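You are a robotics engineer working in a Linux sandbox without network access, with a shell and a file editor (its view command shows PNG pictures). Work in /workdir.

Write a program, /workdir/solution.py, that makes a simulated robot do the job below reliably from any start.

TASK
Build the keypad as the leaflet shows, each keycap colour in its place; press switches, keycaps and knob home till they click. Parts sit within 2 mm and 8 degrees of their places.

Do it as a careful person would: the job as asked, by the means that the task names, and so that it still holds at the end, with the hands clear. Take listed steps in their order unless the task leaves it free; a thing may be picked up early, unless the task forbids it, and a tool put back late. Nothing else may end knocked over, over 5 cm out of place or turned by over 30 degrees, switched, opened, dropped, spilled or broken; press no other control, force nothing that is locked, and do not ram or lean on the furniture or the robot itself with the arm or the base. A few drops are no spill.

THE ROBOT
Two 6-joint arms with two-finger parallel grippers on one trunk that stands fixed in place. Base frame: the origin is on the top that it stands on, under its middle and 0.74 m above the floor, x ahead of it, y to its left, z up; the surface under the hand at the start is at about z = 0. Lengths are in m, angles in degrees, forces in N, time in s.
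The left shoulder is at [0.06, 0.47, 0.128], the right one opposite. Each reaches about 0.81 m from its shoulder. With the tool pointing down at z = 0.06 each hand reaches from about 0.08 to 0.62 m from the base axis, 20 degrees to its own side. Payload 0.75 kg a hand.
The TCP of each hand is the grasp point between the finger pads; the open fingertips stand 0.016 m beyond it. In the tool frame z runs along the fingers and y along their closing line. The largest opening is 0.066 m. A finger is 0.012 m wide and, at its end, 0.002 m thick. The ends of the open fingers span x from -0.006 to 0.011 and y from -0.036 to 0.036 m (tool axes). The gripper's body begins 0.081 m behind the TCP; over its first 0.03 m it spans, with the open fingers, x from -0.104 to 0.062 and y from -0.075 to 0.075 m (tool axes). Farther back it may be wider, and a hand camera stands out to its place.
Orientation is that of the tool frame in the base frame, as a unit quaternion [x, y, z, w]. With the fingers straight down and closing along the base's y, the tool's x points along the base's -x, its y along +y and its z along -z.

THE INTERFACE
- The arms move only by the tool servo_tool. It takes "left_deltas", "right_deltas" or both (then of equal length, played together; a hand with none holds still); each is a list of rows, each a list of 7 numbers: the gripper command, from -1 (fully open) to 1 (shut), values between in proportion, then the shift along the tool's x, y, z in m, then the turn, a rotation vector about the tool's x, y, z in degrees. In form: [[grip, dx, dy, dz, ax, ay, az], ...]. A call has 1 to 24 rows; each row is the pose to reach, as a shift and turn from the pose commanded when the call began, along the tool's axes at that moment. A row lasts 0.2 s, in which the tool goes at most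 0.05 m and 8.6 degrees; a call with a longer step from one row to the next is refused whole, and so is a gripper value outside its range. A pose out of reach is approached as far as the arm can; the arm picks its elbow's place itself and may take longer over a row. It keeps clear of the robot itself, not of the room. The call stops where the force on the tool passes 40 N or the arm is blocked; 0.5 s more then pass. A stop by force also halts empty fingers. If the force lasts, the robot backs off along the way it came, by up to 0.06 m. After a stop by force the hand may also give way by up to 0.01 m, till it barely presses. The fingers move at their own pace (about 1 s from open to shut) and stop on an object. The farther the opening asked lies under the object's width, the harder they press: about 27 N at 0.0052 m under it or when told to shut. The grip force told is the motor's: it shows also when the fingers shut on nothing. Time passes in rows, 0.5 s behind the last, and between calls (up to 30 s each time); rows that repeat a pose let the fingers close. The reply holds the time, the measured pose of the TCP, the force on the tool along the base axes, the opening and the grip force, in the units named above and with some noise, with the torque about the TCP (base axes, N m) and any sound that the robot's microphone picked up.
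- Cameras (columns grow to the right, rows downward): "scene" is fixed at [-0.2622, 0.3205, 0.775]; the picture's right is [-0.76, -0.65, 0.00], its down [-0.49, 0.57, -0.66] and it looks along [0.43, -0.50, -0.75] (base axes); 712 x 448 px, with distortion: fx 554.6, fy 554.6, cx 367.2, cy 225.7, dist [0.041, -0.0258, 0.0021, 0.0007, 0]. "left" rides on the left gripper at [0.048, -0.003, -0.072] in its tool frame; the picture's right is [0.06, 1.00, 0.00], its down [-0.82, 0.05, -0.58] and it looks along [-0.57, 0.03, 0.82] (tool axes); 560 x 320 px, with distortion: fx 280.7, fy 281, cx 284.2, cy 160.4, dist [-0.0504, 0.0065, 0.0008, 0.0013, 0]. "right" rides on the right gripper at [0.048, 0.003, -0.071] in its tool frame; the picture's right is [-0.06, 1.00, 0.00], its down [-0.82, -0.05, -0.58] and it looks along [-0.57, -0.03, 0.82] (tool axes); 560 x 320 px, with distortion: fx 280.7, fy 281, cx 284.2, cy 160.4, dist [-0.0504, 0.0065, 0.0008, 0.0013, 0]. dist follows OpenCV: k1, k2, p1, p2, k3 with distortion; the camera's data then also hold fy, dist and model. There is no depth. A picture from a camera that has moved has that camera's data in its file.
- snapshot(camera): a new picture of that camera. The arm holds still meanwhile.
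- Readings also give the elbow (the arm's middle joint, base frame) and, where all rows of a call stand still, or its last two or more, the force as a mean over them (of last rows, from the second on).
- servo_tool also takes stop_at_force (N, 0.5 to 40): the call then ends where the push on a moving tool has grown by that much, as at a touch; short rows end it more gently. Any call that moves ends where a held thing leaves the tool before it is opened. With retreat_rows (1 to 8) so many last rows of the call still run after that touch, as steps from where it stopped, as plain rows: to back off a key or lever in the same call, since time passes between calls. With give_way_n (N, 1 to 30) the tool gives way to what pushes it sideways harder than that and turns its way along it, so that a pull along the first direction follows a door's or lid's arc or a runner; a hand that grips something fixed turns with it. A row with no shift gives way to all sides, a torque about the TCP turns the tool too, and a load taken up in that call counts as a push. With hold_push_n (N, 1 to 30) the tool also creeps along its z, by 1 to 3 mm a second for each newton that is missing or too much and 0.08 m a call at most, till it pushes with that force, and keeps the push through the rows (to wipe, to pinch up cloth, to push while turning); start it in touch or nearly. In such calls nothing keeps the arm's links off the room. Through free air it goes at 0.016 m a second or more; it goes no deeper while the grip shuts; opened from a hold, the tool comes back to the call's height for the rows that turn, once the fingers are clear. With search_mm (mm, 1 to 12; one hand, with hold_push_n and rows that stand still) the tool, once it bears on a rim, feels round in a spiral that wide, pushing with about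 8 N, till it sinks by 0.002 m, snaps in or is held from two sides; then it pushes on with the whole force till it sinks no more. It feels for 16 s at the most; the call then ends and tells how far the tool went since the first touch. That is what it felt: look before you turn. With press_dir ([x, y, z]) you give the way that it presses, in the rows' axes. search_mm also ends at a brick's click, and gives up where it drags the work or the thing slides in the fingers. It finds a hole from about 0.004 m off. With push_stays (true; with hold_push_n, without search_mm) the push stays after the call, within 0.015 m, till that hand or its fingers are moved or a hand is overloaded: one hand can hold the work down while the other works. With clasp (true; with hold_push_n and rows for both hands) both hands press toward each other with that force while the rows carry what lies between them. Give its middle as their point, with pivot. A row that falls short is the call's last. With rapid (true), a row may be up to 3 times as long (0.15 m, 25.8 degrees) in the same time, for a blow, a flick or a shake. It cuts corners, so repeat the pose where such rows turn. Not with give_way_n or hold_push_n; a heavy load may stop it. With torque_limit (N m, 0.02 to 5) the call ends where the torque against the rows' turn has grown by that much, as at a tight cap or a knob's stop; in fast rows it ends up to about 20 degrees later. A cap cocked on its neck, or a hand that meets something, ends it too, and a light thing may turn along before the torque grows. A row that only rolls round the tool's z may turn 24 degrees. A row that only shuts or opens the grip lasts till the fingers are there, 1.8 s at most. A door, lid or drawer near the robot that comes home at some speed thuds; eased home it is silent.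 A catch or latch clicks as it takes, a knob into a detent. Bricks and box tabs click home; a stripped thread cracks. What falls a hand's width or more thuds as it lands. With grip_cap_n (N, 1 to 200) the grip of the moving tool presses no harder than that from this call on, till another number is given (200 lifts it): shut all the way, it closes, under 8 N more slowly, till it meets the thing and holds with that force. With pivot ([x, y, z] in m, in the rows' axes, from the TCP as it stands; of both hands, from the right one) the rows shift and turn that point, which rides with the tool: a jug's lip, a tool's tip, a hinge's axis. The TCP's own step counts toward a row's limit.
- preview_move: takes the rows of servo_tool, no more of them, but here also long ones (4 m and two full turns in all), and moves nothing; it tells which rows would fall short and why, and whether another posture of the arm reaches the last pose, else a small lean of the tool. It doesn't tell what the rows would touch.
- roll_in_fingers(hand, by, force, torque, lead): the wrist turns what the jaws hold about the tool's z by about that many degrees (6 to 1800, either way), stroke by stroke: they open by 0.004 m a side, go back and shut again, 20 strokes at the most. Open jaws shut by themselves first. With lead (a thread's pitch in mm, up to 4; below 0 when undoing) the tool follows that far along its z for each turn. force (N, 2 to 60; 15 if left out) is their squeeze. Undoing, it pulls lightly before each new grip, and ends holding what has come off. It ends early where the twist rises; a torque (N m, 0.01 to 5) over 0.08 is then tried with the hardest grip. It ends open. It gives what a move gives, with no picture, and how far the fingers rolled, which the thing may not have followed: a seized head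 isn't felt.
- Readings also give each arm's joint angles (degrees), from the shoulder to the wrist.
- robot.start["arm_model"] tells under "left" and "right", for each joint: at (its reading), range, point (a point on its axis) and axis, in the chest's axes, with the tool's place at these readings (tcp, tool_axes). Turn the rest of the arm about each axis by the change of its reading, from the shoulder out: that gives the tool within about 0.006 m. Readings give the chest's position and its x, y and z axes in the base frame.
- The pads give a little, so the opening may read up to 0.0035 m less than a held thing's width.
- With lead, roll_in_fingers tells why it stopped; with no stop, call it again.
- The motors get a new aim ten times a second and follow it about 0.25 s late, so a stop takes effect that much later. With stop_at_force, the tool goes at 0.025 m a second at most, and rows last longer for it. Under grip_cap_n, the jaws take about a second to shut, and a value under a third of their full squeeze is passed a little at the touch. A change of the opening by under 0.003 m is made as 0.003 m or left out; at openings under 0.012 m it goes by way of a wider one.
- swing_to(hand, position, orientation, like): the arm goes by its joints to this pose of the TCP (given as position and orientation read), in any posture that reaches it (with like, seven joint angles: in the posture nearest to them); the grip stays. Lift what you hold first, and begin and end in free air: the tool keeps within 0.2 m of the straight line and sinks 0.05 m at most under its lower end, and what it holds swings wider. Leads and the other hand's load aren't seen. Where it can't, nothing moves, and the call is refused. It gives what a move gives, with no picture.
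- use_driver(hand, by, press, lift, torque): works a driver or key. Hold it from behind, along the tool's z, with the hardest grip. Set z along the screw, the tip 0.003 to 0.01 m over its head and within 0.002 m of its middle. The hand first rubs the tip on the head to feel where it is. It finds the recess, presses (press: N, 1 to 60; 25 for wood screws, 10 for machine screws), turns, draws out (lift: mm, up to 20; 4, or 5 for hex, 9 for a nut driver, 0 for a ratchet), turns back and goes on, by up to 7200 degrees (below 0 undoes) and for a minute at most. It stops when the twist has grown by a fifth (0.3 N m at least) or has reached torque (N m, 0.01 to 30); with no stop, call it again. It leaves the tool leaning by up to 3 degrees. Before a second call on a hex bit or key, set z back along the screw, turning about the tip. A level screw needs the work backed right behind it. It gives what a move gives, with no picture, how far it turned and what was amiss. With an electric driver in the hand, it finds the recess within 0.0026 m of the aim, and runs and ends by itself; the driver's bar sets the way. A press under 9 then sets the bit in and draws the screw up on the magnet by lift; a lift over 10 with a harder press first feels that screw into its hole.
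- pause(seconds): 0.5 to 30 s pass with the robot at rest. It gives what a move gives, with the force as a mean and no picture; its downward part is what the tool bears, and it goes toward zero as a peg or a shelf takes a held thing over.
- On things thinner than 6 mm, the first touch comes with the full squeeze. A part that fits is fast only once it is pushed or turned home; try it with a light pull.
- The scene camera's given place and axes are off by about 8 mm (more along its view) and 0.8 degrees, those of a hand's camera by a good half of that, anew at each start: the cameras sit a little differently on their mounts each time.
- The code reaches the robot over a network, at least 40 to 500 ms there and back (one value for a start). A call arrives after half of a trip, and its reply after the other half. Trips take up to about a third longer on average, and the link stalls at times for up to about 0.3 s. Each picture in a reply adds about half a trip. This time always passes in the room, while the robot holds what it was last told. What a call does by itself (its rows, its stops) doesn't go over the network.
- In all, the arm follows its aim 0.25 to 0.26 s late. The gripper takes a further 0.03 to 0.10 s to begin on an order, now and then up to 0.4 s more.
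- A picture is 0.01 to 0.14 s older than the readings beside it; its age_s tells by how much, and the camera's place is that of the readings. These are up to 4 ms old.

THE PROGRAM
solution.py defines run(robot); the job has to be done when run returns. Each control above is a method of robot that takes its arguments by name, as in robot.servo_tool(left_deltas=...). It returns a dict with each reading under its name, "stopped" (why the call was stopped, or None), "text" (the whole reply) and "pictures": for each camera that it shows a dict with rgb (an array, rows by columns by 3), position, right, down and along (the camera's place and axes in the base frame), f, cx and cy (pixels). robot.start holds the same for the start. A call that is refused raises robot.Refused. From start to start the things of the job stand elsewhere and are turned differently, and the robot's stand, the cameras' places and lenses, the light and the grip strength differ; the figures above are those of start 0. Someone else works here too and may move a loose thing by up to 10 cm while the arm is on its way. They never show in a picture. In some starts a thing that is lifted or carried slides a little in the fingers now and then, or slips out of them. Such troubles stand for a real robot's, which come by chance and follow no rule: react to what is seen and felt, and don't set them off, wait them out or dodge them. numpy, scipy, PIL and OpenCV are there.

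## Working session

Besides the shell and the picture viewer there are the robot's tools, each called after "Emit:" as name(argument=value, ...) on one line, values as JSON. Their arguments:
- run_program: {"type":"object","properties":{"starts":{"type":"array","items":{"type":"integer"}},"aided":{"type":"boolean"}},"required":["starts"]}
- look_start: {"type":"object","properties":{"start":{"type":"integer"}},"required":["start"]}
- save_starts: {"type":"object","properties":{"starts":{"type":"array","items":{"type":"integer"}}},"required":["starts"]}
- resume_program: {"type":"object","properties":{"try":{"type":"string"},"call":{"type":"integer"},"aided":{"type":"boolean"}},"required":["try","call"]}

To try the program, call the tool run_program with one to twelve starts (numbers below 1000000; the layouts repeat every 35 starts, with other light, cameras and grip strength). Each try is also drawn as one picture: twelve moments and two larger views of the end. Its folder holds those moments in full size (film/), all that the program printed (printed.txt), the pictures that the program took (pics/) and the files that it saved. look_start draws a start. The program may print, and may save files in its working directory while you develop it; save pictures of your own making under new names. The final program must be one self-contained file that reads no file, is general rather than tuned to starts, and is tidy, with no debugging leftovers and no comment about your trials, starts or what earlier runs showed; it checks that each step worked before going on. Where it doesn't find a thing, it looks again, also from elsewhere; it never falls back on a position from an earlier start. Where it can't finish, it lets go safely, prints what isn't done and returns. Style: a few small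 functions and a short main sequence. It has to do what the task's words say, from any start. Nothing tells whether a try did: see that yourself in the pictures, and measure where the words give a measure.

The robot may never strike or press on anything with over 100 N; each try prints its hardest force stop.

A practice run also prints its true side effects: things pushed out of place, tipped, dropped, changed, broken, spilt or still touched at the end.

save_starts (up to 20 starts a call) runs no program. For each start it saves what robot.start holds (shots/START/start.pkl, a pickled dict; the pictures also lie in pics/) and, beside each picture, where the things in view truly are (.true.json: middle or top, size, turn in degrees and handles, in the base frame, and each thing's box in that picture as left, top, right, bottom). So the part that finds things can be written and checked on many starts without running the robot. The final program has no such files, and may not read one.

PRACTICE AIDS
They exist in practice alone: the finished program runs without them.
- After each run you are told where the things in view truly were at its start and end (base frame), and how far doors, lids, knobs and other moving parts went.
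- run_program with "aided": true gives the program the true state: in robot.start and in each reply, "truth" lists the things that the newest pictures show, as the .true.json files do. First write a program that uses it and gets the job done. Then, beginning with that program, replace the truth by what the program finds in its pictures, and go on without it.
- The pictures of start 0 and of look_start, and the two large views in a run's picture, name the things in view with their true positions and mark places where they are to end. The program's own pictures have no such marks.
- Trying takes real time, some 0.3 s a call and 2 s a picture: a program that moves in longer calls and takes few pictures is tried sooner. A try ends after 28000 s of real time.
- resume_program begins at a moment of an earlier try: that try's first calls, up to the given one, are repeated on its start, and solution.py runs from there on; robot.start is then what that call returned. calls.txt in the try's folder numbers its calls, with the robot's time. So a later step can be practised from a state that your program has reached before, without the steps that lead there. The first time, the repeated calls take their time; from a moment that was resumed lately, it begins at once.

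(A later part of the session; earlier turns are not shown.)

```bash
cd /workdir && cat src/10_kin.py src/20_shapes.py
```

```text
import re
from collections import namedtuple

import cv2
import numpy as np
from scipy.spatial import ConvexHull
from scipy.spatial.transform import Rotation

MM = 0.001
DEG = np.pi / 180


# ---------------------------------------------------------------- poses

def pose(position=(0, 0, 0), rotation=None):
    matrix = np.eye(4)
    matrix[:3, 3] = position
    if rotation is not None:
        matrix[:3, :3] = rotation
    return matrix


def about_y(angle):
    c, s = np.cos(angle), np.sin(angle)
    return np.array([[c, 0, s], [0, 1, 0], [-s, 0, c]])


def about_z(angle):
    c, s = np.cos(angle), np.sin(angle)
    return np.array([[c, -s, 0], [s, c, 0], [0, 0, 1]])


def flat(x, y, yaw, z=0.0):
    """The pose of something that stands level."""
    return pose((x, y, z), about_z(yaw))


def from_twist(twist):
    return pose(twist[:3], cv2.Rodrigues(np.array(twist[3:], float))[0])


def to_twist(matrix):
    return np.r_[matrix[:3, 3], Rotation.from_matrix(matrix[:3, :3]).as_rotvec()]


def inverse(matrix):
    rotation = matrix[:3, :3].T
    return pose(-rotation @ matrix[:3, 3], rotation)


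def apply(matrix, points):
    return np.asarray(points) @ matrix[:3, :3].T + matrix[:3, 3]


def raised(matrix, height):
    return pose((0, 0, height)) @ matrix


def heading(matrix):
    return np.arctan2(matrix[1, 0], matrix[0, 0])


def distance_between(first, second):
    return np.linalg.norm(first[:2, 3] - second[:2, 3])


def pointing_down(position, yaw, tilt=0.0):
    """A tool pose whose camera faces along yaw; tilt swings the fingers that way too."""
    return pose(position, about_z(yaw) @ about_y(np.pi - tilt))


# ---------------------------------------------------------------- kinematics

UPPER_ARM = np.array([0.05955, 0.0, 0.3])
FOREARM = 0.3
WRIST_TO_TCP = 0.1998


def forward(shoulder, q):
    """The tool's pose at the joint angles q; all roll joints count anticlockwise."""
    upper = about_z(q[0]) @ about_y(q[1])
    fore = upper @ about_y(q[2])
    tool = fore @ about_z(q[3]) @ about_y(q[4]) @ about_z(q[5])
    return pose(shoulder + upper @ UPPER_ARM + fore[:, 2] * FOREARM + tool[:, 2] * WRIST_TO_TCP, tool)


def backward(shoulder, tool):
    """The elbow-up joint angles for a tool pose; beyond reach, those of the arm stretched toward it."""
    wrist = tool[:3, 3] - tool[:3, 2] * WRIST_TO_TCP - shoulder
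    upper = np.linalg.norm(UPPER_ARM)
    span = np.clip(np.linalg.norm(wrist), 0.01, upper + FOREARM - 0.1 * MM)
    lean = np.arctan2(np.hypot(*wrist[:2]), wrist[2])
    first = lean - np.arccos((upper ** 2 + span ** 2 - FOREARM ** 2) / (2 * upper * span))
    second = lean + np.arccos((FOREARM ** 2 + span ** 2 - upper ** 2) / (2 * FOREARM * span))
    swing, lift = np.arctan2(wrist[1], wrist[0]), first - np.arctan2(UPPER_ARM[0], UPPER_ARM[2])
    rest = (about_z(swing) @ about_y(second)).T @ tool[:3, :3]
    return np.array([swing, lift, second - lift, np.arctan2(rest[1, 2], rest[0, 2]),
                     np.arccos(np.clip(rest[2, 2], -1, 1)), np.arctan2(rest[2, 1], -rest[2, 0])])


def jacobian(shoulder, q):
    """The tool's twist, in its own axes, for a turn of each joint."""
    back = inverse(forward(shoulder, q))
    return np.array([to_twist(back @ forward(shoulder, q + step)) for step in np.eye(6) * 1e-6]).T / 1e-6


def fused_joints(shoulder, q, tool):
    """The joint angles that agree best with both the rounded joint readings and the tool's reading."""
    weights = 0.033 * DEG / np.repeat([0.1 * MM, 0.06 * DEG], 3)
    slopes = jacobian(shoulder, q) * weights[:, None]
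    miss = weights * to_twist(inverse(forward(shoulder, q)) @ tool)
    return q + np.linalg.solve(slopes.T @ slopes + np.eye(6), slopes.T @ miss)


# ---------------------------------------------------------------- shapes (sizes in mm)

def rectangle(width, depth, z, x=0.0, y=0.0):
    return np.array([[x + i * width / 2, y + j * depth / 2, z] for i, j in ((-1, -1), (1, -1), (1, 1), (-1, 1))])


def square(size, z, x=0.0, y=0.0):
    return rectangle(size, size, z, x, y)


def circle(diameter, z, x=0.0, y=0.0, corners=24):
    angles, radius = np.arange(corners) * 2 * np.pi / corners, diameter / 2 / np.cos(np.pi / corners)
    return np.c_[x + np.cos(angles) * radius, y + np.sin(angles) * radius, np.full(corners, z)]


def four_fold(corners, z):
    """The ring that repeats these corners at each quarter turn."""
    return np.vstack([np.c_[corners, np.full(len(corners), z)] @ about_z(turn * np.pi / 2).T for turn in range(4)])


def outline(*rings):
    return [edge for ring in rings for edge in zip(ring, np.roll(ring, -1, axis=0))]


class Shape:
    """Edges, sampled as points with directions, and the convex solids that can hide them.

    Marks are edges that show whatever the light and the background are.
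    """

    def __init__(self, edges, solids=(), marks=(), spacing=1.5):
        self.edges, self.solids = np.array([*marks, *edges], float), [np.array(solid, float) for solid in solids]
        starts, spans = self.edges[:, 0], self.edges[:, 1] - self.edges[:, 0]
        lengths = np.linalg.norm(spans, axis=1)
        counts = np.maximum(lengths // spacing - 1, 1).astype(int)
        self.edge_of = np.repeat(np.arange(len(counts)), counts)
        shares = np.concatenate([(np.arange(count) + 1) / (count + 1) for count in counts])
        self.points = (starts[self.edge_of] + spans[self.edge_of] * shares[:, None]) * MM
        self.marked = self.edge_of < (len(marks) or len(edges))
        self.along = (spans / lengths[:, None])[self.edge_of]
        self.faces = [np.unique(ConvexHull(solid * MM).equations.round(7), axis=0) for solid in self.solids]

    def unhidden(self, eye):
        """Which points have a free line of sight to the eye."""
        free = np.ones(len(self.points), bool)
        for faces in self.faces:
            near = self.points @ faces[:, :3].T + faces[:, 3] + 0.05 * MM
            far = eye @ faces[:, :3].T + faces[:, 3]
            crossing = near / (near - far + 1e-12)
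            enters = np.where(near > 0, np.where(far > 0, 2, crossing), 0).max(axis=1)
            leaves = np.where((near <= 0) & (far > 0), crossing, 1).min(axis=1)
            free &= enters >= leaves
        return free


def switch_shape():
    foot, skirt, waist, top = square(13.75, 0), square(14.85, 5.65), square(14.65, 9.3), square(12.3, 11)
    edges = outline(foot, skirt, waist, top) + list(zip(foot, square(13.75, 4.6))) + list(zip(skirt, waist))
    solids = [np.r_[foot, square(13.75, 5.65)], np.r_[skirt, waist, top], np.r_[square(3.5, 11), square(3.5, 15)]]
    return Shape(edges, solids, outline(square(6.83, 11.05)))


def cap_shape(legend=()):
    foot, top = square(17.6, 0), square(15.5, 10)
    return Shape(outline(foot, top) + list(zip(foot, top)), [np.r_[foot, top]], outline(*legend))


def knob_shape():
    foot, shoulder, top = circle(26.1, 0), circle(26, 15.2), circle(24.5, 16)
    return Shape(outline(foot, shoulder), [np.r_[foot, shoulder, top]], outline(top))


PLATE = 18.0
SOCKETS = [(x, y) for y in (20, -20) for x in (-46, -21, 4)]
SHAFT = (43, -10)

# grip: the height of the fingertips over the part's foot. mouth, entered, home: the height of that foot in the case at the
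# first touch, once it is safely in, and after the click. within: how well it is lined up. press: newtons while it is held.
Kind = namedtuple("Kind", "shape width height grip mouth entered home within press turns")
SWITCH = Kind(switch_shape(), 15.6, 15, grip=7.5, mouth=PLATE, entered=15.8, home=13.2, within=0.55, press=15, turns=4)
CAP = Kind(cap_shape(), 17.6, 10, grip=3, mouth=28.2, entered=26.6, home=25, within=0.8, press=30, turns=4)
KNOB = Kind(knob_shape(), 26.1, 16, grip=6, mouth=32, entered=27, home=21, within=0.7, press=35, turns=24)

# The keycaps in the order of the sockets, with the outlines of their legends.
KEYCAPS = {
    "red keycap": cap_shape([circle(7.4, 10, corners=12)]),
    "yellow keycap": cap_shape([four_fold([(4.15, -1), (4.15, 1), (1, 1)], 10)]),
    "green keycap": cap_shape([four_fold([(4.55, 0)], 10)]),
    "blue keycap": cap_shape([square(6.55, 10)]),
    "white keycap": cap_shape([square(2.9, 10, x, y) for x in (-2.2, 2.2) for y in (-2.2, 2.2)]),
    "purple keycap": cap_shape([four_fold([(5.4, 0), (1.27, 1.27)], 10)]),
}

# The leaflet's steps: back row before front row, switches before keycaps, the knob last.
STEPS = [*(("switch", socket) for socket in SOCKETS), *zip(KEYCAPS, SOCKETS), ("knob", SHAFT)]


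def in_case(xy, z, turn=0.0):
    return flat(xy[0] * MM, xy[1] * MM, turn, z * MM)


def case_shape(seated=()):
    """The case with parts on it, given as pairs of a shape and its offset."""
    top = rectangle(132, 78, PLATE)
    edges = outline(top, rectangle(32, 14, PLATE, 42.5, 22), *[square(14.35, PLATE, x, y) for x, y in SOCKETS])
    solids = [np.r_[circle(6, PLATE, *SHAFT, 8), circle(6, 32, *SHAFT, 8)], np.r_[top, rectangle(132, 78, 0)]]
    for shape, offset in seated:
        edges += list(shape.edges + offset)
        solids += [solid + offset for solid in shape.solids]
    return Shape(edges, solids, spacing=2.2)


# A finger as the hand's camera sees it, y counted outward from its pad: flank, two tip corners, inner edge.
FINGER = np.array([[14.03, 16.63, -15.87], [8.41, 0.09, 16.32], [-1.59, -0.15, 15.13], [-20.18, 5.06, -35.0]])
TIPS = np.array([3.4, 0.0, 15.8]) * MM


def finger_outline(width, side):
    return (FINGER + (0, width / MM / 2, 0)) * (1, side, 1)


def fingers_shape(width):
    outlines = [finger_outline(width, side) for side in (-1, 1)]
    return Shape([edge for corners in outlines for edge in zip(corners, corners[1:])])
```

```bash
cd /workdir && cat src/30_vision.py
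```

```text
# ---------------------------------------------------------------- pictures

DIRECTIONS = 12


def camera_pose(picture):
    axes = np.array([picture["right"], picture["down"], picture["along"]]).T
    return pose(picture["position"], Rotation.from_matrix(axes).as_matrix())


def sample(image, pixels):
    pixels = np.asarray(pixels, np.float32)
    return cv2.remap(image, pixels[..., 0], pixels[..., 1], cv2.INTER_CUBIC, borderMode=cv2.BORDER_REPLICATE)


def edge_maps(image, clear):
    """For each of several directions across an edge: how clearly each pixel shows such an edge."""
    smooth = cv2.GaussianBlur(image, (0, 0), 0.8)
    across, down = cv2.Sobel(smooth, -1, 1, 0) / 8, cv2.Sobel(smooth, -1, 0, 1) / 8
    total = np.sum(across ** 2 + down ** 2, axis=2)
    angles = np.arange(DIRECTIONS) * np.pi / DIRECTIONS
    shares = [np.sum((across * np.cos(a) + down * np.sin(a)) ** 2, axis=2) / (total + 1e-3) for a in angles]
    strength = np.sqrt(total) / (np.sqrt(total) + 8)
    return [np.where(clear, share ** 4 * strength - 0.27 * strength, 0).astype(np.float32) for share in shares]


def shifted_scores(maps, pixels, normals, low, size):
    """How well edge points match the maps at every shift from low on, as a table of that size."""
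    bins = np.round(np.arctan2(normals[:, 1], normals[:, 0]) * DIRECTIONS / np.pi).astype(int) % DIRECTIONS
    scores = np.zeros((size[1], size[0]), np.float32)
    height, width = maps[0].shape
    for (u, v), direction in zip(np.round(pixels + low).astype(int), bins):
        left, top, right, bottom = max(u, 0), max(v, 0), min(u + size[0], width), min(v + size[1], height)
        if left < right and top < bottom:
            scores[top - v:bottom - v, left - u:right - u] += maps[direction][top:bottom, left:right]
    return scores


class Shot:
    """A picture from a hand's camera, with the joint readings that go with it."""

    def __init__(self, arm, picture):
        self.arm = arm
        self.image = picture["rgb"].astype(np.float32)
        self.focal, self.centre = np.array([picture["f"], picture["fy"]]), np.array([picture["cx"], picture["cy"]])
        self.distortion = picture["dist"]
        self.q = arm.q
        self.clear = np.zeros(self.image.shape[:2], np.uint8)
        self.clear[3:-3, 3:-3] = 1
        self._maps = None

    def camera(self, state=None):
        return self.arm.camera(self.q, state)

    def project(self, points):
        k1, k2, p1, p2, _ = self.distortion
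        x, y = np.moveaxis(np.clip(points[..., :2] / np.maximum(points[..., 2:], 0.01), -1.6, 1.6), -1, 0)
        r2 = x * x + y * y
        gain = 1 + k1 * r2 + k2 * r2 * r2
        bent = (x * gain + 2 * p1 * x * y + p2 * (r2 + 2 * x * x), y * gain + p1 * (r2 + 2 * y * y) + 2 * p2 * x * y)
        return np.stack(bent, axis=-1) * self.focal + self.centre

    def shows(self, pixels):
        u, v = np.moveaxis(np.clip(np.round(pixels).astype(int), 0, np.array(self.clear.shape[::-1]) - 1), -1, 0)
        return self.clear[v, u] > 0

    def cover(self, polygon, border=5):
        polygon = [np.round(polygon).astype(np.int32)]
        cv2.fillPoly(self.clear, polygon, 0)
        cv2.polylines(self.clear, polygon, True, 0, border)
        self._maps = None

    def cover_solid(self, view, corners, border=5):
        """Covers the convex solid with these corners, which it samples, as they may lie behind the camera."""
        points = apply(view, (corners[:, None] + (corners - corners[:, None]) * np.linspace(0, 1, 9)[:, None, None, None]).reshape(-1, 3))
        pixels = self.project(points[points[:, 2] > 0.02]).astype(np.float32)
        if len(pixels):
            self.cover(cv2.convexHull(pixels)[:, 0], border)

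    def cover_fingers(self):
        for side in (-1, 1):
            corners = finger_outline(self.arm.width, side)
            pixels = self.project(apply(inverse(self.arm.mount()), corners * MM))
            flank, _, _, inner = pixels
            below = inner + 3 * (inner - pixels[2])
            self.cover(np.r_[[flank + (600 * side, 0)], pixels, [below, below + (900 * side, 0)]], border=7)

    def maps(self):
        if self._maps is None:
            self._maps = edge_maps(self.image, self.clear > 0)
        return self._maps

    def trace(self, shape, view):
        """Where a shape's points fall, the directions across their edges, and which are unhidden."""
        points = apply(view, shape.points)
        pixels = self.project(points)
        along = self.project(points + shape.along @ view[:3, :3].T * MM) - pixels
        lengths = np.linalg.norm(along, axis=1)
        broadside = lengths * points[:, 2] > 0.2 * MM * self.focal[0]
        normals = along[:, ::-1] * (1, -1) / (lengths[:, None] + 1e-9)
        return pixels, normals, broadside & shape.unhidden(inverse(view)[:3, 3])

    def nearest_edges(self, pixels, normals, reach):
        """How far along its normal the clearest edge lies from each pixel, and its contrast."""
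        steps = np.arange(-reach - 1.5, reach + 1.6, 0.5)
        lines = pixels[:, None] + normals[:, None] * steps[:, None]
        sideways = normals[:, None, ::-1] * (1, -1)
        colours = sum(sample(self.image, lines + sideways * side) for side in (-1, 0, 1)) / 3
        contrast = np.linalg.norm(colours[:, 4:] - colours[:, :-4], axis=2)
        before, middle, after, steps = contrast[:, :-2], contrast[:, 1:-1], contrast[:, 2:], steps[3:-3]
        merit = ((middle >= before) & (middle >= after)) * np.minimum(middle, 40) * np.exp(-(steps / reach) ** 2)
        best = np.arange(len(pixels)), merit.argmax(axis=1)
        bend = np.minimum(before[best] - 2 * middle[best] + after[best], -1e-6)
        offsets = steps[best[1]] + np.clip(0.25 * (before[best] - after[best]) / bend, -0.5, 0.5)
        return offsets, np.where(merit[best] > 0, middle[best], 0)


# ---------------------------------------------------------------- fitting shapes

class Fit:
    """A shape's pose in a picture: the expected view, bent by a twist until its edges match."""

    PIXEL_NOISE, EDGE_BIAS = 0.3, 0.2

    def __init__(self, shot, shape, view, prior, twist, reaches=(3.5, 2.5, 2.0, 1.5, 1.5)):
        self.twist, self.covariance, self.support, self.matched = twist, prior, 0.0, 0
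        certainty = np.linalg.inv(prior)
        for reach in reaches:
            self.view = view @ from_twist(self.twist)
            pixels, normals, seen = shot.trace(shape, self.view)
            seen &= shot.shows(pixels)
            if seen.sum() < 8:
                self.support, self.matched = 0.0, 0
                return
            offsets, contrast = shot.nearest_edges(pixels[seen], normals[seen], reach)
            slopes = self.slopes(shot, shape.points[seen], normals[seen])
            misses = offsets
            for _ in range(3):
                weights = self.weights(shape.edge_of[seen], contrast, misses / (0.3 * reach))
                self.covariance = np.linalg.inv(slopes.T @ (slopes * weights[:, None]) + certainty)
                step = self.covariance @ (slopes.T @ (weights * offsets) - certainty @ self.twist)
                misses = offsets - slopes @ step
            self.view = self.view @ from_twist(step)
            self.twist = to_twist(inverse(view) @ self.view)
        hits, marked = (np.abs(misses) < 0.8) & (contrast > 10), shape.marked[seen]
        self.matched, self.support = hits.sum(), (hits.mean() + hits[marked].sum() / max(marked.sum(), 4)) / 2

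    def slopes(self, shot, points, normals):
        """How far each edge point moves across its edge for each component of a twist."""
        placed = apply(self.view, points)
        pull = np.c_[normals, -np.sum(normals * placed[:, :2], axis=1) / placed[:, 2]] * shot.focal[0] / placed[:, 2:]
        pull = pull @ self.view[:3, :3]
        return np.c_[pull, np.cross(points, pull)]

    def weights(self, edge_of, contrast, misses):
        """Faint and stray points count less, and the points of one edge share an error."""
        weights = np.clip((contrast - 6) / 20, 0, 1) / (1 + misses ** 2) ** 2 / self.PIXEL_NOISE ** 2
        return weights / (1 + np.bincount(edge_of, weights)[edge_of] * self.EDGE_BIAS ** 2)


def rough_twists(shot, shape, view, prior, tries=40, keep=3):
    """The twists within the prior at which the shape lies best on the picture's edges."""
    pixels, _, seen = shot.trace(shape, view)
    inside = np.all((pixels > -30) & (pixels < np.array(shot.clear.shape[::-1]) + 30), axis=1) & seen
    if inside.sum() < 8:
        return []
    middle = shape.points[inside].mean(axis=0)
    slide = np.array([shot.project(apply(view @ from_twist(step), middle)) for step in np.eye(6) * 1e-5])
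    slide = (slide - shot.project(apply(view, middle))).T / 1e-5
    spread = slide @ prior @ slide.T
    to_shift = prior @ slide.T @ np.linalg.inv(spread)
    reach = int(min(3.5 * np.sqrt(spread.diagonal().max()) + 2, 60))
    shifts = np.mgrid[-reach:reach + 1, -reach:reach + 1][::-1].reshape(2, -1).T
    unlikely = 0.002 * inside.sum() * np.sum(shifts @ np.linalg.inv(spread + np.eye(2)) * shifts, axis=1)
    draws = np.random.default_rng(0).multivariate_normal(np.zeros(6), 1.5 * prior, tries)
    found = []
    for twist in [np.zeros(6), *(draws - draws @ slide.T @ to_shift.T)]:
        pixels, normals, seen = shot.trace(shape, view @ from_twist(twist))
        scores = shifted_scores(shot.maps(), pixels[seen], normals[seen], -reach, (2 * reach + 1,) * 2).ravel() - unlikely
        start = view @ from_twist(twist + to_shift @ shifts[scores.argmax()])
        wanted = shot.project(apply(view @ from_twist(twist), middle)) + shifts[scores.argmax()]
        start[:2, 3] += (wanted - shot.project(apply(start, middle))) * apply(start, middle)[2] / shot.focal
        found.append((scores.max(), to_twist(inverse(view) @ start)))
    return [twist for _, twist in sorted(found, key=lambda item: -item[0])[:keep]]


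def best_fit(shot, shape, view, prior, tries=12):
    starts = [np.zeros(6)] + rough_twists(shot, shape, view, prior, tries)
    return max((Fit(shot, shape, view, prior, twist) for twist in starts), key=lambda fit: fit.matched * fit.support)


# ---------------------------------------------------------------- what is known

class Estimate:
    """One Kalman filter for the errors of both arms and the places of all things."""

    def __init__(self):
        self.mean, self.covariance = np.zeros(0), np.zeros((0, 0))

    def add(self, spread):
        index = len(self.mean) + np.arange(len(spread))
        self.mean, self.covariance = np.pad(self.mean, (0, len(spread))), np.pad(self.covariance, (0, len(spread)))
        self.blur(index, spread)
        return index

    def blur(self, index, spread):
        self.covariance[index, index] += np.square(spread)

    def restart(self, index, spread):
        self.mean[index] = self.covariance[index] = self.covariance[:, index] = 0
        self.blur(index, spread)

    def predict(self, placing, index):
        """A pose that depends on these entries, the covariance of its twist, and that with all entries."""
        expected = placing(self.mean)
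        back, slopes = inverse(expected), np.zeros((6, len(self.mean)))
        for entry in index:
            change = back @ placing(self.mean + 1e-6 * (np.arange(len(self.mean)) == entry))
            slopes[:, entry] = np.r_[change[:3, 3], change[2, 1], change[0, 2], change[1, 0]] / 1e-6
        return expected, slopes @ self.covariance @ slopes.T, self.covariance @ slopes.T

    def correct(self, prior, link, twist, posterior):
        gain = link @ np.linalg.inv(prior)
        self.mean = self.mean + gain @ twist
        self.covariance = self.covariance - gain @ (prior - posterior) @ gain.T


def spread(sideways, height, lean, turn):
    """Standard deviations for a twist, from mm and degrees."""
    return np.array([sideways * MM, sideways * MM, height * MM, lean * DEG, lean * DEG, turn * DEG])


class Thing:
    """Something with a known shape, placed in the base frame or, while held, in a tool's frame."""

    SLACK = np.diag(spread(0.1, 0.2, 0.15, 0.05) ** 2)

    def __init__(self, estimate, shape):
        self.estimate, self.shape = estimate, shape
        self.index = estimate.add(np.zeros(6))
        self.origin, self.holder = np.eye(4), None

    def put(self, origin, doubt, holder=None):
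        self.origin, self.holder = origin, holder
        self.estimate.restart(self.index, doubt)

    def place(self, state=None):
        return self.origin @ from_twist((self.estimate.mean if state is None else state)[self.index])

    def expected_in(self, shot):
        def view(state):
            camera = shot.arm.mount(state) if self.holder else shot.camera(state)
            return inverse(camera) @ self.place(state)

        view, prior, link = self.estimate.predict(view, np.r_[shot.arm.index, self.index])
        return view, prior + self.SLACK, link

    def observe(self, shot, support=0.6, tries=12):
        """Learns from the thing's look in a picture; gives the fit, or None if it is not where expected."""
        view, prior, link = self.expected_in(shot)
        fit = best_fit(shot, self.shape, view, prior, tries)
        if fit.support < support or fit.matched < 15 or fit.twist @ np.linalg.solve(prior, fit.twist) > 40:
            return None
        self.estimate.correct(prior, link, fit.twist, fit.covariance)
        return fit
```

```bash
cd /workdir && cat src/40_arm.py src/50_room.py
```

```text
# ---------------------------------------------------------------- the arms

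OPENING = 0.066
GENTLE, FIRM = 6, 200


class Blocked(Exception):
    """An arm could not get to where it was sent."""


class Slipped(Exception):
    """The part in the hand has left the fingers."""


class Arm:
    """One arm. Poses are true ones; joint angles are those that the motors read."""

    ROW_SHIFT, ROW_TURN, MOST_ROWS = 0.035, 8.0 * DEG, 24
    OFFSETS = np.array([1.2, 1.2, 1.2, 2.0, 2.0, 2.5]) * DEG
    FLEX = np.array([3.0, 2.0, 1.0]) * DEG
    MOUNT = spread(4, 6, 0.5, 0.5)
    STIFFNESS = np.array([56, 345, 295, 13, 48, 13.5])

    def __init__(self, robot, side, estimate):
        self.robot, self.side, self.estimate = robot, side, estimate
        self.outward = 1 if side == "left" else -1
        self.shoulder = np.array([0.06, 0.47 * self.outward, 0.128])
        self.index = estimate.add(np.r_[self.OFFSETS, self.FLEX, self.MOUNT])
        self.learnt_lag = np.zeros((2, 6))
        self.grip, self.squeeze, self.q, self.clicks, self.upset = -1.0, FIRM, None, 0, True
        self.read(robot.start)
        self.command = self.q
        self.given_mount = inverse(forward(self.shoulder, self.q)) @ camera_pose(robot.start["pictures"][side])
        self.mount_readings = []

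    # what the readings mean

    def errors(self, q, state=None):
        own = (self.estimate.mean if state is None else state)[self.index]
        fore = np.sin(q[1] + q[2])
        loads = (0.3 * (np.sin(q[1] + 0.2) + fore) - 0.35, fore - 0.95, np.sin(q[1] + q[2] + q[4]))
        return own[:6] + np.insert(own[6:9] * loads, (0, 2, 3), 0)

    def tool(self, q=None, state=None):
        q = self.q if q is None else q
        return forward(self.shoulder, q + self.errors(q, state))

    def mount(self, state=None):
        return self.given_mount @ from_twist((self.estimate.mean if state is None else state)[self.index[9:]])

    def camera(self, q, state=None):
        return self.tool(q, state) @ self.mount(state)

    def joints_for(self, tool):
        q = backward(self.shoulder, tool)
        return q - self.errors(q - self.errors(q))

    def read(self, reply):
        side = self.side
        tool = pose(reply[side + "_position"], Rotation.from_quat(reply[side + "_orientation"]).as_matrix())
        mirror = np.where([1, 0, 0, 1, 0, 1], -self.outward, 1)
        q = fused_joints(self.shoulder, mirror * np.radians(np.delete(reply[side + "_joint angles"], 2)), tool)
        if self.q is not None:
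            moved = min(np.abs(q - self.q)[:5].max(), 0.6) + 0.1 * abs(q[5] - self.q[5])
            self.estimate.blur(self.index[:6], np.full(6, 0.1 * DEG * np.sqrt(moved)))
        self.q, self.width = q, reply[side + "_gripper_width"]
        self.force = np.array(reply[side + "_wrist_force"])
        self.clicks += "heard: snap" in reply["text"]

    def snapshot(self):
        """A picture; its camera's place is read back into joint angles by the usual offset between the two."""
        reply = self.robot.snapshot(camera=self.side)
        picture, self.clicks = reply["pictures"][self.side], self.clicks + ("heard: snap" in reply["text"])
        tool = camera_pose(picture) @ inverse(self.given_mount)
        self.mount_readings.append(to_twist(inverse(forward(self.shoulder, self.q)) @ tool))
        self.q = backward(self.shoulder, tool @ inverse(from_twist(np.median(self.mount_readings, axis=0))))
        return Shot(self, picture)

    def look(self):
        shot = self.snapshot()
        shot.cover_fingers()
        return shot

    # moving

    def lag(self, q, direction):
        """How far each joint stays from its command after turning in a direction (+1, -1, or 0 at rest)."""
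        reach = 0.3 * (np.sin(q[1] + 0.2) + np.sin(q[1] + q[2]))
        usual = np.array([[-0.22, 1.7 * reach - 0.75, -0.3, -0.3, -0.3, -0.3], [0.25, 4.8 * reach, 0.8, 0.3, 0.35, 0.3]])
        forth, back = usual * DEG + self.learnt_lag
        return (forth + back + direction * (forth - back)) / 2

    def rows(self, commands):
        back = inverse(forward(self.shoulder, self.command))
        twists = [to_twist(back @ forward(self.shoulder, q)) for q in commands]
        return [[self.grip, *twist[:3].tolist(), *np.degrees(twist[3:]).tolist()] for twist in twists]

    def send(self, commands, **options):
        """Plays joint commands, one a row; gives the last reply."""
        for first in range(0, len(commands), self.MOST_ROWS):
            batch = commands[first:first + self.MOST_ROWS]
            reply = self.robot.servo_tool(**{self.side + "_deltas": self.rows(batch)}, grip_cap_n=self.squeeze, **options)
            self.read(reply)
            self.command = batch[-1]
            if reply["stopped"] or "out of reach" in reply["text"]:
                self.command, self.upset = self.q, True
                if "left the tool" in reply["text"]:
                    raise Slipped()
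                break
        return reply

    def can_reach(self, tool):
        """Asks the robot whether it would let the tool come down to a pose."""
        above, near, there = (self.joints_for(raised(tool, height)) for height in (0.12, 0.03, -0.003))
        rows = self.rows([*np.linspace(self.command, above, 7)[1:], near, there])
        short = re.search(r"fall short: row ([\d, ]+)", self.robot.preview_move(**{self.side + "_deltas": rows})["text"])
        return not short or max(map(int, re.findall(r"\d+", short[1]))) < len(rows) - 1

    def steps(self, start, end, shift):
        """Joint angles from start to end, in steps that fit a row."""
        marks = [forward(self.shoulder, q) for q in np.linspace(start, end, 5)]
        twists = np.array([to_twist(inverse(a) @ b) for a, b in zip(marks, marks[1:])])
        need = max(np.linalg.norm(twists[:, :3], axis=1).max() / shift, np.linalg.norm(twists[:, 3:], axis=1).max() / self.ROW_TURN)
        return list(np.linspace(start, end, int(4.2 * need) + 2)[1:])

    def follow(self, route, shift=ROW_SHIFT, **options):
        """Goes through joint angles, leading each joint by its friction, and eases into the last."""
        path = [self.q]
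        for goal in route:
            path += self.steps(path[-1], goal, shift)
        path[-1:] = [path[-2] + (path[-1] - path[-2]) * share for share in (0.6, 0.9, 1.0)]
        direction, commands, anchor = np.zeros(6), [self.command], self.q
        for q in path[1:]:
            turned = np.abs(q - anchor) > 0.03 * DEG
            direction, anchor = np.where(turned, np.sign(q - anchor), direction), np.where(turned, q, anchor)
            commands += self.steps(commands[-1], q - self.lag(q, direction), 0.047)
        reply = self.send(commands[1:], **options)
        if not reply["stopped"] and not options:
            self.learn_lag(direction, np.abs(path[-1] - path[0]), self.q - path[-1])
        return reply

    def learn_lag(self, direction, travel, miss):
        gain = np.where(travel > 0.3 * DEG, 0.7, 0.4) * (np.abs(miss) < 1.5 * DEG)
        self.learnt_lag += gain * miss * np.array([np.where(direction == sign, 1, 0.25) for sign in (1, -1)])

    def move(self, tool, shift=0.012, **options):
        """A short, straight move."""
        return self.follow([self.joints_for(tool)], shift, **options)

    def lower(self, by):
        """Lowers the command without turning it, which the motors follow most smoothly, and dwells there."""
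        start = forward(self.shoulder, self.command)
        self.send([backward(self.shoulder, raised(start, -depth)) for depth in np.r_[np.linspace(0, by, 7)[1:], by, by, by]])

    def relax(self):
        """Commands the place where the arm is, so that it pushes on nothing."""
        self.send(self.steps(self.command, self.q - self.lag(self.q, 0), 0.01))

    def press(self, most):
        """Pushes straight down on what the hand touches, harder and harder, until it clicks or with that many newtons."""
        clicks, start, self.squeeze = self.clicks, self.command, FIRM
        push = forward(self.shoulder, self.q)[:3, :3].T @ (0, 0, -1)
        give = jacobian(self.shoulder, self.q).T @ np.r_[push, np.cross(TIPS, push)] / self.STIFFNESS
        for force in range(5, most + 1, 5):
            rows = self.steps(self.command, start + force * give, 0.004)
            reply = self.send(rows + rows[-1:] * 2)
            note("  push", force, self.force, reply["stopped"])
            if reply["stopped"] or self.clicks > clicks or np.linalg.norm(self.force) > 31:
                break
        self.relax()
        self.squeeze = GENTLE

    def set_opening(self, width):
        self.grip = float(np.clip(1 - 2 * width / OPENING, -1, 1))

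    def open_to(self, width):
        self.set_opening(width)
        return self.send([self.command])

    def shut(self):
        """Closes the fingers gently, as a hard squeeze can shoot a small part out of them."""
        self.grip, self.squeeze = 1.0, GENTLE
        for _ in range(3):
            before = self.width
            if self.send([self.command])[self.side + "_finger_force"] > GENTLE / 2 or before - self.width < 0.3 * MM:
                break

    def resync(self):
        """After a stop the robot's commanded pose is unknown; in free air, this sets it anew."""
        tool = forward(self.shoulder, self.command)
        quaternion = Rotation.from_matrix(tool[:3, :3]).as_quat()
        try:
            self.read(self.robot.swing_to(hand=self.side, position=tool[:3, 3].tolist(), orientation=quaternion.tolist()))
        except self.robot.Refused:
            self.command = self.q
        self.upset = False

    def calibrate_mount(self):
        """Finds where the camera truly sits, from the look of the fingers."""
        fingers = Thing(self.estimate, None)
        fingers.put(np.eye(4), np.zeros(6), holder=self)
        for width in (0.02, 0.044, OPENING):
            self.open_to(width)
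            fingers.shape = fingers_shape(self.width)
            fingers.observe(self.snapshot(), tries=40)


# ---------------------------------------------------------------- keeping clear

CRUISE = 0.058
BODY = np.array([(x, side * y, z) for side in (-1, 1) for x, y, z in (
    (-104, 22, -85), (-65, 22, -85), (-104, 22, -125), (62, 20, -68), (62, 20, -110), (25, 75, -81), (-25, 75, -81),
    (25, 40, -81), (-25, 40, -81), (25, 75, -111), (-25, 75, -111), (35, 35, -200), (-35, 35, -200))]) * MM
FINGER_POINTS = np.array([(x, side * y, z) for side in (-1, 1) for low, high, back, z in (
    (-3, 9, 2.5, 16), (-6, 10, 6, 8), (-8, 11, 9, 1), (-11, 13, 13, -8), (-14, 14, 17, -16), (-17, 15, 27, -29), (-20, 15, 38, -42))
    for x in (low, (low + high) / 2, high) for y in (0.01, back)]) * MM
LEAFLET_LEAN, LEAFLET_WIDTH, LEAFLET_HEIGHT = 27 * DEG, 0.42, 0.265


def tips_at(point, yaw, tilt=0.0):
    """The tool pose that has the fingertips at a point."""
    return pointing_down(point, yaw, tilt) @ pose(-TIPS)


def lifted(tool, height):
    return raised(tool, max(0.0, height - apply(tool, TIPS)[2]))


def hand_points(tool, opening):
    return apply(tool, np.r_[BODY, FINGER_POINTS + np.sign(FINGER_POINTS) * (0, opening / 2, 0)])


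def before_leaflet(points, half_width):
    """How far points keep from a leaflet, in the frame of the middle of its foot."""
    x, y, z = points.T
    return np.max([z * np.sin(LEAFLET_LEAN) - x * np.cos(LEAFLET_LEAN), z - LEAFLET_HEIGHT, np.abs(y) - half_width], axis=0).min()


class Room:
    """What the arms must keep clear of: their own bases, the mast, the wall, the leaflets and the table."""

    MOST_SWING = 75.5 * DEG
    BERTH = 0.03

    def __init__(self):
        self.wall = -0.6
        self.leaflets = [(flat(0.395, 0.0, 0.0), 0.6), (flat(0.415, 0.47, 0.0), 0.275)]

    def margin(self, arm, tool, opening, boxes=(), berth=BERTH):
        """Roughly how many metres a pose has to spare, also from boxes, with a berth around the arm itself."""
        q = arm.joints_for(tool)
        limits = min(self.MOST_SWING + arm.outward * q[0], (50 * DEG - arm.outward * q[0]) * 0.3, 0.1 * min(
            q[2] - 32 * DEG, 176 * DEG - q[2], 75 * DEG - abs(q[3]), q[4] - 15 * DEG, 123 * DEG - q[4], 170 * DEG - abs(q[5])))
        if limits < -0.002:
            return limits
        hand, upper_arm = hand_points(tool, opening), about_z(q[0]) @ about_y(q[1])[:, 2]
        offsets, body = hand - arm.shoulder, hand[:len(BODY)]
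        from_base = np.maximum(np.hypot(*offsets[:, :2].T) - 0.112 + 0.3 * hand[:, 2], hand[:, 2] - 0.085)
        from_arm = np.linalg.norm(offsets - np.outer(np.clip(offsets @ upper_arm, -0.04, 0.3), upper_arm), axis=1) - 0.035
        return min(
            limits, min(from_base.min(), from_arm.min()) - berth, body[:, 2].min() - 0.014,
            np.hypot(hand[:, 0] + 0.2 * hand[:, 2], hand[:, 1]).min() - 0.055,
            min(hand[:, 1].min(), arm.shoulder[1] + 0.3 * upper_arm[1] - 0.03) - self.wall - 0.007,
            *(before_leaflet(apply(inverse(foot), hand), half_width) - 0.006 for foot, half_width in self.leaflets),
            *(np.max(np.abs(apply(inverse(place), hand)) - size - 0.02 * (np.arange(len(hand)) < len(BODY))[:, None] * (1, 1, 0.3),
                     axis=1).min() - 0.002 for place, size in boxes))

    def strain(self, arm, tool, opening, boxes):
        """How awkward it is to come down to a pose; infinite if that can't be done."""
        spare = self.margin(arm, lifted(raised(tool, 0.03), CRUISE), opening, berth=0)
        if spare > 0:
            spare = min(spare, self.margin(arm, tool, opening, boxes, berth=0))
        if spare <= 0:
            return np.inf
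        q, cramped = arm.joints_for(tool), max(0, -self.margin(arm, tool, opening))
        return max(0, 60 * DEG - q[2]) + 0.5 * abs(q[3]) + 0.05 * abs(q[5]) + 100 * max(0, 0.004 - spare) + 15 * cramped

    def allows(self, arm, tool, opening):
        """Within the berth, the robot has the last word on whether it keeps clear of itself."""
        return self.margin(arm, tool, opening) > 0 or arm.can_reach(tool)

    def vantage(self, arm, point, distance, slant=0.0, yaw=None):
        """The pose from which the camera sees a point, as nearly as can be at that slant and facing that way."""
        choices = []
        for turn in np.arange(0, 360, 20) * DEG:
            for lean in np.array([0, 12, 24, 36, 48]) * DEG:
                tool = pointing_down(point - distance * about_z(turn) @ (np.sin(lean), 0, -np.cos(lean)), turn, lean - 25 * DEG)
                tool = lifted(tool @ pose(-arm.mount()[:3, 3]), CRUISE)
                if self.margin(arm, tool, OPENING) > 0.002:
                    wrong_way = 0.1 * np.abs(arm.joints_for(tool) - arm.q).max() if yaw is None else 1 - np.cos(turn - yaw)
                    choices.append((abs(lean - slant) + wrong_way, tool))
        return min(choices, key=lambda choice: choice[0], default=(0, None))[1]

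    def level_path(self, arm, corners, height):
        """Joint angles through the corners, with the fingertips nowhere under the height."""
        path = [corners[0]]
        for start, end in zip(corners, corners[1:]):
            count = 2 + int(np.abs(end - start)[:5].max() / (10 * DEG))
            levels = np.linspace(*(max(height, apply(arm.tool(q), TIPS)[2]) for q in (start, end)), count)
            tools = [arm.tool(q) for q in np.linspace(start, end, count)]
            path += [arm.joints_for(raised(tool, level - apply(tool, TIPS)[2])) for tool, level in zip(tools[1:], levels[1:])]
        return path

    def freest_path(self, arm, goal, height):
        """The way at that height, straight or by a detour, that stays clearest of everything."""
        start, end = (arm.joints_for(lifted(tool, height)) for tool in (arm.tool(), goal))
        ways, middle = [[start, end]], (start + end) / 2
        for reach in (0.33, 0.27, 0.4):
            point = arm.shoulder * (1, 1, 0) + about_z(middle[0]) @ (reach, 0, height)
            detour = arm.joints_for(tips_at(point, middle[0]))
            ways.append([start, np.r_[detour[:5], middle[5]], end])
            ways.append([start, np.r_[start[0], detour[1:5], start[5]], np.r_[end[0], detour[1:5], end[5]], end])
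        paths = [self.level_path(arm, way, height) for way in ways]
        return max(paths, key=lambda path: round(sum(min(0, self.margin(arm, arm.tool(q), arm.width) - 0.002) for q in path), 3))

    def travel(self, arm, goal, height=CRUISE):
        """Rises, crosses and comes down to the goal; if something is in the way, once more higher up."""
        for height in (height, 0.13):
            path = self.freest_path(arm, goal, height)
            if arm.upset:
                arm.follow(path[:1])
                arm.resync()
            arm.follow(path + [arm.joints_for(goal)])
            if not arm.upset:
                return
        raise Blocked()
```

```bash
cd /workdir && cat src/55_finding.py src/60_bench.py
```

```text
# ---------------------------------------------------------------- finding things

WORK_AREA = np.array([[-0.06, -0.60], [0.56, 0.34]])
HUES = {"red": 3, "yellow": 44, "green": 140, "blue": 222, "purple": 272}


class TopView:
    """A picture redrawn from straight above, true to scale for things of one height (mm)."""

    def __init__(self, shot, height, pitch):
        self.pitch = pitch
        x, y = np.meshgrid(*(np.arange(low, high, pitch * MM) for low, high in WORK_AREA.T))
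        points = apply(inverse(shot.camera()), np.stack([x, y, np.full_like(x, height * MM)], axis=-1))
        pixels = shot.project(points)
        clear = shot.shows(pixels) & (points[..., 2] > 0.03) & (np.linalg.norm(points, axis=-1) < 0.45)
        left, top, width, depth = cv2.boundingRect(clear.astype(np.uint8)) if clear.sum() > 100 else (0, 0, 9, 9)
        window = np.s_[top:top + depth, left:left + width]
        self.corner, self.size = WORK_AREA[0] + np.array([left, top]) * pitch * MM, (width, depth)
        self.maps = edge_maps(sample(shot.image, pixels[window]), clear[window])

    def matches(self, rings, yaws, least, apart):
        """The places where outlines lie on the picture's edges, best first."""
        shape, tables = Shape(outline(*rings), spacing=1.6 * self.pitch), []
        for yaw in yaws:
            points, along = shape.points @ about_z(yaw).T / (self.pitch * MM), shape.along @ about_z(yaw).T
            tables.append(shifted_scores(self.maps, points[:, :2], along[:, 1::-1] * (1, -1), 0, self.size) / len(points))
        scores, best = np.max(tables, axis=0), np.argmax(tables, axis=0)
        peaks = (scores > least) & (scores == cv2.dilate(scores, np.ones((int(apart / self.pitch),) * 2)))
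        return [flat(*self.corner + np.array([u, v]) * self.pitch * MM, yaws[best[v, u]])
                for v, u in sorted(np.argwhere(peaks), key=lambda peak: -scores[tuple(peak)])]


def fit_at(shot, shape, place, doubt, tries=6):
    return best_fit(shot, shape, inverse(shot.camera()) @ place, np.diag(doubt ** 2), tries)


def levelled(place):
    return flat(*place[:2, 3], heading(place))


def find_case(shot, shape):
    """How many edge points of the case a picture shows, and its place."""
    places = TopView(shot, PLATE, 2.5).matches([rectangle(132, 78, 0)], np.arange(0, 180, 3) * DEG, 0.1, 40)[:3]
    fits = [fit_at(shot, shape, place @ flat(0, 0, turn), spread(3, 8, 2.5, 2), 10) for place in places for turn in (0, np.pi)]
    return max([(fit.matched * (fit.support > 0.62), levelled(shot.camera() @ fit.view)) for fit in fits],
               key=lambda found: found[0], default=(0, None))


def colours_at(shot, view, points):
    """The colours of those points (mm) that the picture shows, if that is most of them."""
    pixels = shot.project(apply(view, points * MM))
    shown = shot.shows(pixels)
    return sample(shot.image, pixels[shown][None])[0].clip(1) if shown.mean() > 0.55 else np.full((1, 3), np.nan)


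def part_name(shot, view, kind):
    """What the colours on its top say that a part of this kind is; None if they don't fit the kind."""
    top, radius = (16, 9) if kind is KNOB else (11, 5.2) if kind is SWITCH else (10, 6)
    rim = np.median(colours_at(shot, view, circle(2 * radius, top)), axis=0)
    middle = np.mean(colours_at(shot, view, np.vstack([circle(size, top) for size in (2, 4, 6)])), axis=0)
    if np.isnan(rim + middle).any():
        return None
    hue, saturation, _ = cv2.cvtColor(np.float32([[rim / 255]]), cv2.COLOR_RGB2HSV)[0, 0]
    shade = min(HUES, key=lambda name: abs((hue - HUES[name] + 180) % 360 - 180)) if saturation > 0.33 else "white"
    red_middle, darker = middle[0] / middle[1] > 1.3 * rim[0] / rim[1], middle[0] / rim[0]
    if kind is KNOB:
        return "knob" if (shade == "yellow" or rim.min() > 170) and darker > 0.9 else None
    if kind is SWITCH:
        return "switch" if shade == "white" and red_middle else None
    marks = {"white": not red_middle and 0.65 < darker < 0.97, "yellow": darker < 0.92}
    return shade + " keycap" if marks.get(shade, middle.min() > 1.3 * rim.min()) else None


def find_parts(shot):
    """The parts that stand upright in a picture: name, kind, place and how well they fit."""
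    top, quarter = TopView(shot, 11, 1.0), np.arange(0, 90, 10) * DEG
    for kind, rings, yaws in ((SWITCH, [square(14.4, 0), square(6.9, 0)], quarter), (CAP, [square(15.5, 0)], quarter),
                              (KNOB, [circle(25.8, 0)], [0.0])):
        for place in top.matches(rings, yaws, 0.24, 25)[:15]:
            ray = place[:3, 3] + (0, 0, 11 * MM) - shot.camera()[:3, 3]
            place = pose(ray * (1, 1, 0) / ray[2] * (kind is KNOB) * 5 * MM) @ place
            if part_name(shot, inverse(shot.camera()) @ place, kind):
                fit = fit_at(shot, kind.shape, place, spread(1, 1.5, 0.3, 4), 3)
                name = part_name(shot, fit.view, kind)
                if name and fit.support > 0.5:
                    yield name, kind, levelled(shot.camera() @ fit.view), fit.support


def leaflet_outline(count):
    """Points along the foot and the sides of the leaflet, and the directions into the paper."""
    up, across = np.array([np.sin(LEAFLET_LEAN), 0, np.cos(LEAFLET_LEAN)]), np.array([0, 1, 0])
    shares = np.linspace(0.02, 0.98, count)[:, None]
    points = [across * LEAFLET_WIDTH * (shares - 0.5), *(side * across * LEAFLET_WIDTH / 2 + up * 0.25 * shares for side in (-1, 1))]
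    return np.vstack(points), np.repeat([up, across, -across], count, axis=0)


def find_leaflet(shots):
    """The middle of the leaflet's foot: where paper begins along all its edges. None if it is not seen."""
    points, inward = leaflet_outline(20)
    places = np.array([flat(x, y, yaw * DEG) for x in np.arange(0.38, 0.56, 0.004) for y in np.arange(-0.32, 0.1, 0.006)
                       for yaw in (-4.5, -3, -1.5, 0, 1.5, 3, 4.5)], np.float32)
    probes = np.c_[np.r_[points + 4 * MM * inward, points - 4 * MM * inward], np.ones(2 * len(points))].astype(np.float32)
    scores, counts = np.zeros((2, len(places), len(points)))
    for shot in shots:
        seen = np.swapaxes((inverse(shot.camera()).astype(np.float32) @ places @ probes.T)[:, :3], 1, 2)
        pixels = shot.project(seen)
        paper, beside = np.split(np.log(sample(shot.image[..., 2] + 10, pixels).clip(1)), 2, axis=1)
        both = np.logical_and(*np.split(shot.shows(pixels) & (seen[..., 2] > 0.03), 2, axis=1))
        scores, counts = scores + both * np.clip(paper - beside, -0.3, 0.3), counts + both
    scores = np.mean(scores / (counts + 0.5), axis=1)
    note("leaflet", scores.max(), places[scores.argmax()].astype(float))
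    return places[scores.argmax()].astype(float) if scores.max() > 0.08 else None


def find_wall(shots):
    """The y of the wall on the right, a little beyond where the table's colour ends. None if it is not seen."""
    x, y = np.meshgrid(np.arange(0.18, 0.5, 0.004), np.arange(-0.7, -0.55, 0.002))
    steps, counts = np.zeros((2, len(y) - 4))
    for shot in shots:
        points = apply(inverse(shot.camera()), np.stack([x, y, 0 * x], axis=-1))
        pixels = shot.project(points)
        colours, shown = np.log(sample(shot.image + 10, pixels).clip(1)), shot.shows(pixels) & (points[..., 2] > 0.03)
        warmth, both = colours[..., 0] - colours[..., 2], shown[4:] & shown[:-4]
        steps, counts = steps + np.sum(both * (warmth[4:] - warmth[:-4]), axis=1), counts + both.sum(axis=1)
    steps /= counts + 3
    note("wall", steps.max(), y[steps.argmax() + 2, 0] * 1000, counts[steps.argmax()])
    return y[steps.argmax() + 2, 0] - 0.02 if steps.max() > 0.15 else None


# ---------------------------------------------------------------- the bench

SPOTS = [(x, y) for x, way in ((0.40, 1), (0.25, -1), (0.10, 1)) for y in (-0.45, -0.25, -0.05, 0.15)[::way] if (x, y) != (0.10, -0.45)]
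LOOKOUT = 0.25


class Lost(Exception):
    """A thing is not where it was known to be."""

    def __init__(self, thing):
        super().__init__()
        self.thing = thing


class Stuck(Exception):
    """The job can't be taken further."""


class Part(Thing):
    TAKEN, CREPT, SLID = np.array([[1, 0.4, 1, 0.3, 0.5, 1], [0.15, 0.05, 0.15, 0, 0.15, 0.1],
                                   [3, 0.5, 3, 0.5, 10, 5]]) * np.repeat([MM, DEG], 3)

    def __init__(self, estimate, name, kind, place, trust):
        super().__init__(estimate, KEYCAPS.get(name, kind.shape))
        self.name, self.kind, self.trust = name, kind, trust
        self.size = np.array([kind.width / 2, kind.width / 2, kind.height]) * MM
        self.put(place, spread(5, 0.2, 0.1, 4))

    def check_hold(self, shot):
        """Finds how the part lies in the fingers: as before, or else where it has slid to."""
        self.estimate.blur(self.index, self.CREPT)
        before = self.place()
        fit = self.observe(shot, tries=2)
        if not fit:
            self.put(before, self.SLID, self.holder)
            fit = self.observe(shot, tries=60)
            note("SLID", fit and fit.support, inverse(before) @ self.place())
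            if not fit:
                self.put(before, self.TAKEN, self.holder)
        note("hold", fit and fit.support, inverse(self.origin) @ self.place(), self.holder.width * 1000)


class Bench:
    """The arms and the things on the table, as far as they are known."""

    def __init__(self, robot):
        self.estimate, self.room = Estimate(), Room()
        self.arms = [Arm(robot, side, self.estimate) for side in ("right", "left")]
        self.case, self.case_known = Thing(self.estimate, case_shape()), False
        self.parts, self.seated = [], []
        self.arm, self.calibrated = self.arms[0], []

    def boxes(self, but=None):
        """The room taken by the things that stand about, as places and half sizes."""
        found = [(self.case.place(), np.array([66, 39, PLATE]) * MM),
                 (self.case.place() @ in_case(SHAFT, 0), np.array([3, 3, 32]) * MM)]
        found += [(self.case.place() @ in_case(xy, part.kind.home), part.size) for part, xy in self.seated]
        return found + [(part.place(), part.size) for part in self.parts if part is not but and not part.holder]

    def held(self):
        return next((part for part in self.parts if part.holder), None)

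    def forget(self, thing):
        if thing is self.case:
            self.case_known = False
        else:
            self.parts.remove(thing)

    def add_seated(self, part, xy):
        self.parts.remove(part)
        self.seated.append((part, xy))
        self.case.shape = case_shape([(part.shape, (*xy, part.kind.home)) for part, xy in self.seated])

    # the arms

    def park(self, arm):
        self.room.travel(arm, pointing_down((0.33, 0.44 * arm.outward, 0.2), 0.0), height=0.12)

    def use(self, arm):
        """Makes an arm the working one; at its first use it is calibrated."""
        if arm is not self.arm:
            self.park(self.arm)
            self.arm = arm
        if arm not in self.calibrated:
            self.calibrated.append(arm)
            arm.calibrate_mount()
            if self.case_known and not self.study(self.case, 0.2, 5):
                raise Lost(self.case)

    # looking

    def look(self):
        """A picture in which the part in the hand, if any, is checked and then covered."""
        shot, part = self.arm.look(), self.held()
        if part:
            if self.arm.width < (part.kind.width - 6) * MM:
                raise Lost(part)
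            part.check_hold(shot)
            shot.cover_solid(part.expected_in(shot)[0], np.vstack(part.shape.solids) * MM)
        return shot

    def look_from_above(self, xy, distance, slant=0.0, yaw=None):
        tool = self.room.vantage(self.arm, np.r_[xy, 0.01], distance, slant, yaw)
        if tool is not None:
            self.room.travel(self.arm, tool)
        return self.look()

    def study(self, thing, distance, views):
        """Looks at a thing from several sides, which also calibrates the arm; tells whether it was there."""
        seen = 0
        for view in range(views):
            shot = self.look_from_above(thing.place()[:2, 3], distance, 24 * DEG, heading(self.arm.tool()) + np.pi + 1.3 * (view > 0))
            fit = thing.observe(shot, 0.6, tries=40)
            note("study", fit and fit.support, fit and fit.matched, self.estimate.mean[self.arm.index[:9]] / DEG)
            seen += fit is not None
            if view == 1 and not seen:
                break
        return seen > views / 2

    def look_at_case(self):
        """Follows the case, which a touch may have nudged."""
        shot = self.look()
        for nudge in (0.3, 4):
            self.estimate.blur(self.case.index, spread(nudge, 0, 0, 0.6 * nudge))
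            fit = self.case.observe(shot, 0.55)
            if fit:
                note("case", fit.support, fit.matched, fit.twist[:3] / MM)
                return shot
        raise Lost(self.case)

    def height_over_home(self, part, xy):
        """How many mm a part that has been let go in its place stands proud."""
        shot = self.look_at_case()
        fit = fit_at(shot, part.shape, self.case.place() @ in_case(xy, part.kind.home), spread(0.25, 2.5, 0.7, 1.5))
        note("gap", fit.support, fit.twist / np.repeat([MM, DEG], 3))
        if fit.support < 0.55:
            raise Lost(part)
        return fit.twist[2] / MM

    def cover_leaflets(self, shot):
        for foot, half_width in self.room.leaflets:
            if half_width < 0.3:
                board = np.array([(z * np.tan(LEAFLET_LEAN), y, z) for z in (0, LEAFLET_HEIGHT) for y in (-half_width, half_width)])
                shot.cover_solid(inverse(shot.camera()) @ foot, board, 1)

    def spot_case(self, shots, views):
        """Takes the likeliest case in these pictures, if a closer look bears it out."""
        found = sorted(((*find_case(shot, self.case.shape), shot) for shot in shots), key=lambda item: -item[0])
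        for matched, place, shot in found[:3]:
            note("spot case", matched, place)
            if matched > 120 and not self.case_known:
                self.case.put(place, spread(25, 0.2, 0.05, 5))
                self.case_known = bool(self.case.observe(shot, 0.6, tries=40)) and self.study(self.case, 0.17, views)

    def spot_parts(self, shots):
        """Adds the parts that these pictures show and that are not known yet."""
        sightings = []
        for shot in shots:
            shot.cover_solid(inverse(shot.camera()) @ self.case.place(), np.r_[rectangle(134, 80, 0), rectangle(134, 80, PLATE),
                                                                               rectangle(114, 60, 37)] * MM, 1)
            sightings += find_parts(shot)
        trusts = [sum(support for other, _, at, support in sightings if other == name and distance_between(at, place) < 0.012)
                  for name, _, place, _ in sightings]
        for trust, (name, kind, place, _) in sorted(zip(trusts, sightings), key=lambda item: -item[0] - item[1][3]):
            if all(part.holder or distance_between(part.place(), place) > 0.018 for part in self.parts):
                self.parts.append(Part(self.estimate, name, kind, place, trust))
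                note("found", name, trust, place[:2, 3] * 1000)

    def survey(self):
        """Looks over the whole bench: for the case, which calibrates the arm, then for the leaflet and the parts."""
        self.park(self.arms[1])
        self.use(self.arm)
        shots = [self.look_from_above(spot, LOOKOUT) for spot in SPOTS]
        self.spot_case(shots, 4)
        self.search(lambda: self.case_known, self.case.place()[:2, 3], "the keypad case")
        for shot in shots:
            self.case.observe(shot, 0.7)
        foot = find_leaflet(shots)
        if foot is not None:
            self.room.leaflets[0] = (foot, LEAFLET_WIDTH / 2 + 0.004)
        for shot in shots:
            self.cover_leaflets(shot)
        self.room.wall = find_wall(shots) or self.room.wall
        self.spot_parts(shots)

    def search(self, found, near, what):
        """Looks around, first near a place, then everywhere and from other sides, until a thing is found."""
        spots = sorted(SPOTS, key=lambda spot: np.linalg.norm(spot - near))
        views = [(near, LOOKOUT, 0.0, None)] + [(spot, LOOKOUT, 0.0, None) for spot in spots]
        views += [(spot + shift, 0.19, 24 * DEG, yaw) for shift, yaw in ((np.array([0.04, 0.07]), 2.5), (np.array([-0.03, -0.05]), -1.0))
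                  for spot in spots]
        for view in views:
            if found():
                return
            if not self.held():
                self.arm.set_opening(OPENING)
            shot = self.look_from_above(*view)
            self.cover_leaflets(shot)
            if self.case_known:
                self.spot_parts([shot])
            else:
                self.spot_case([shot], 2)
        if not found():
            raise Stuck(what + " was not found")
```

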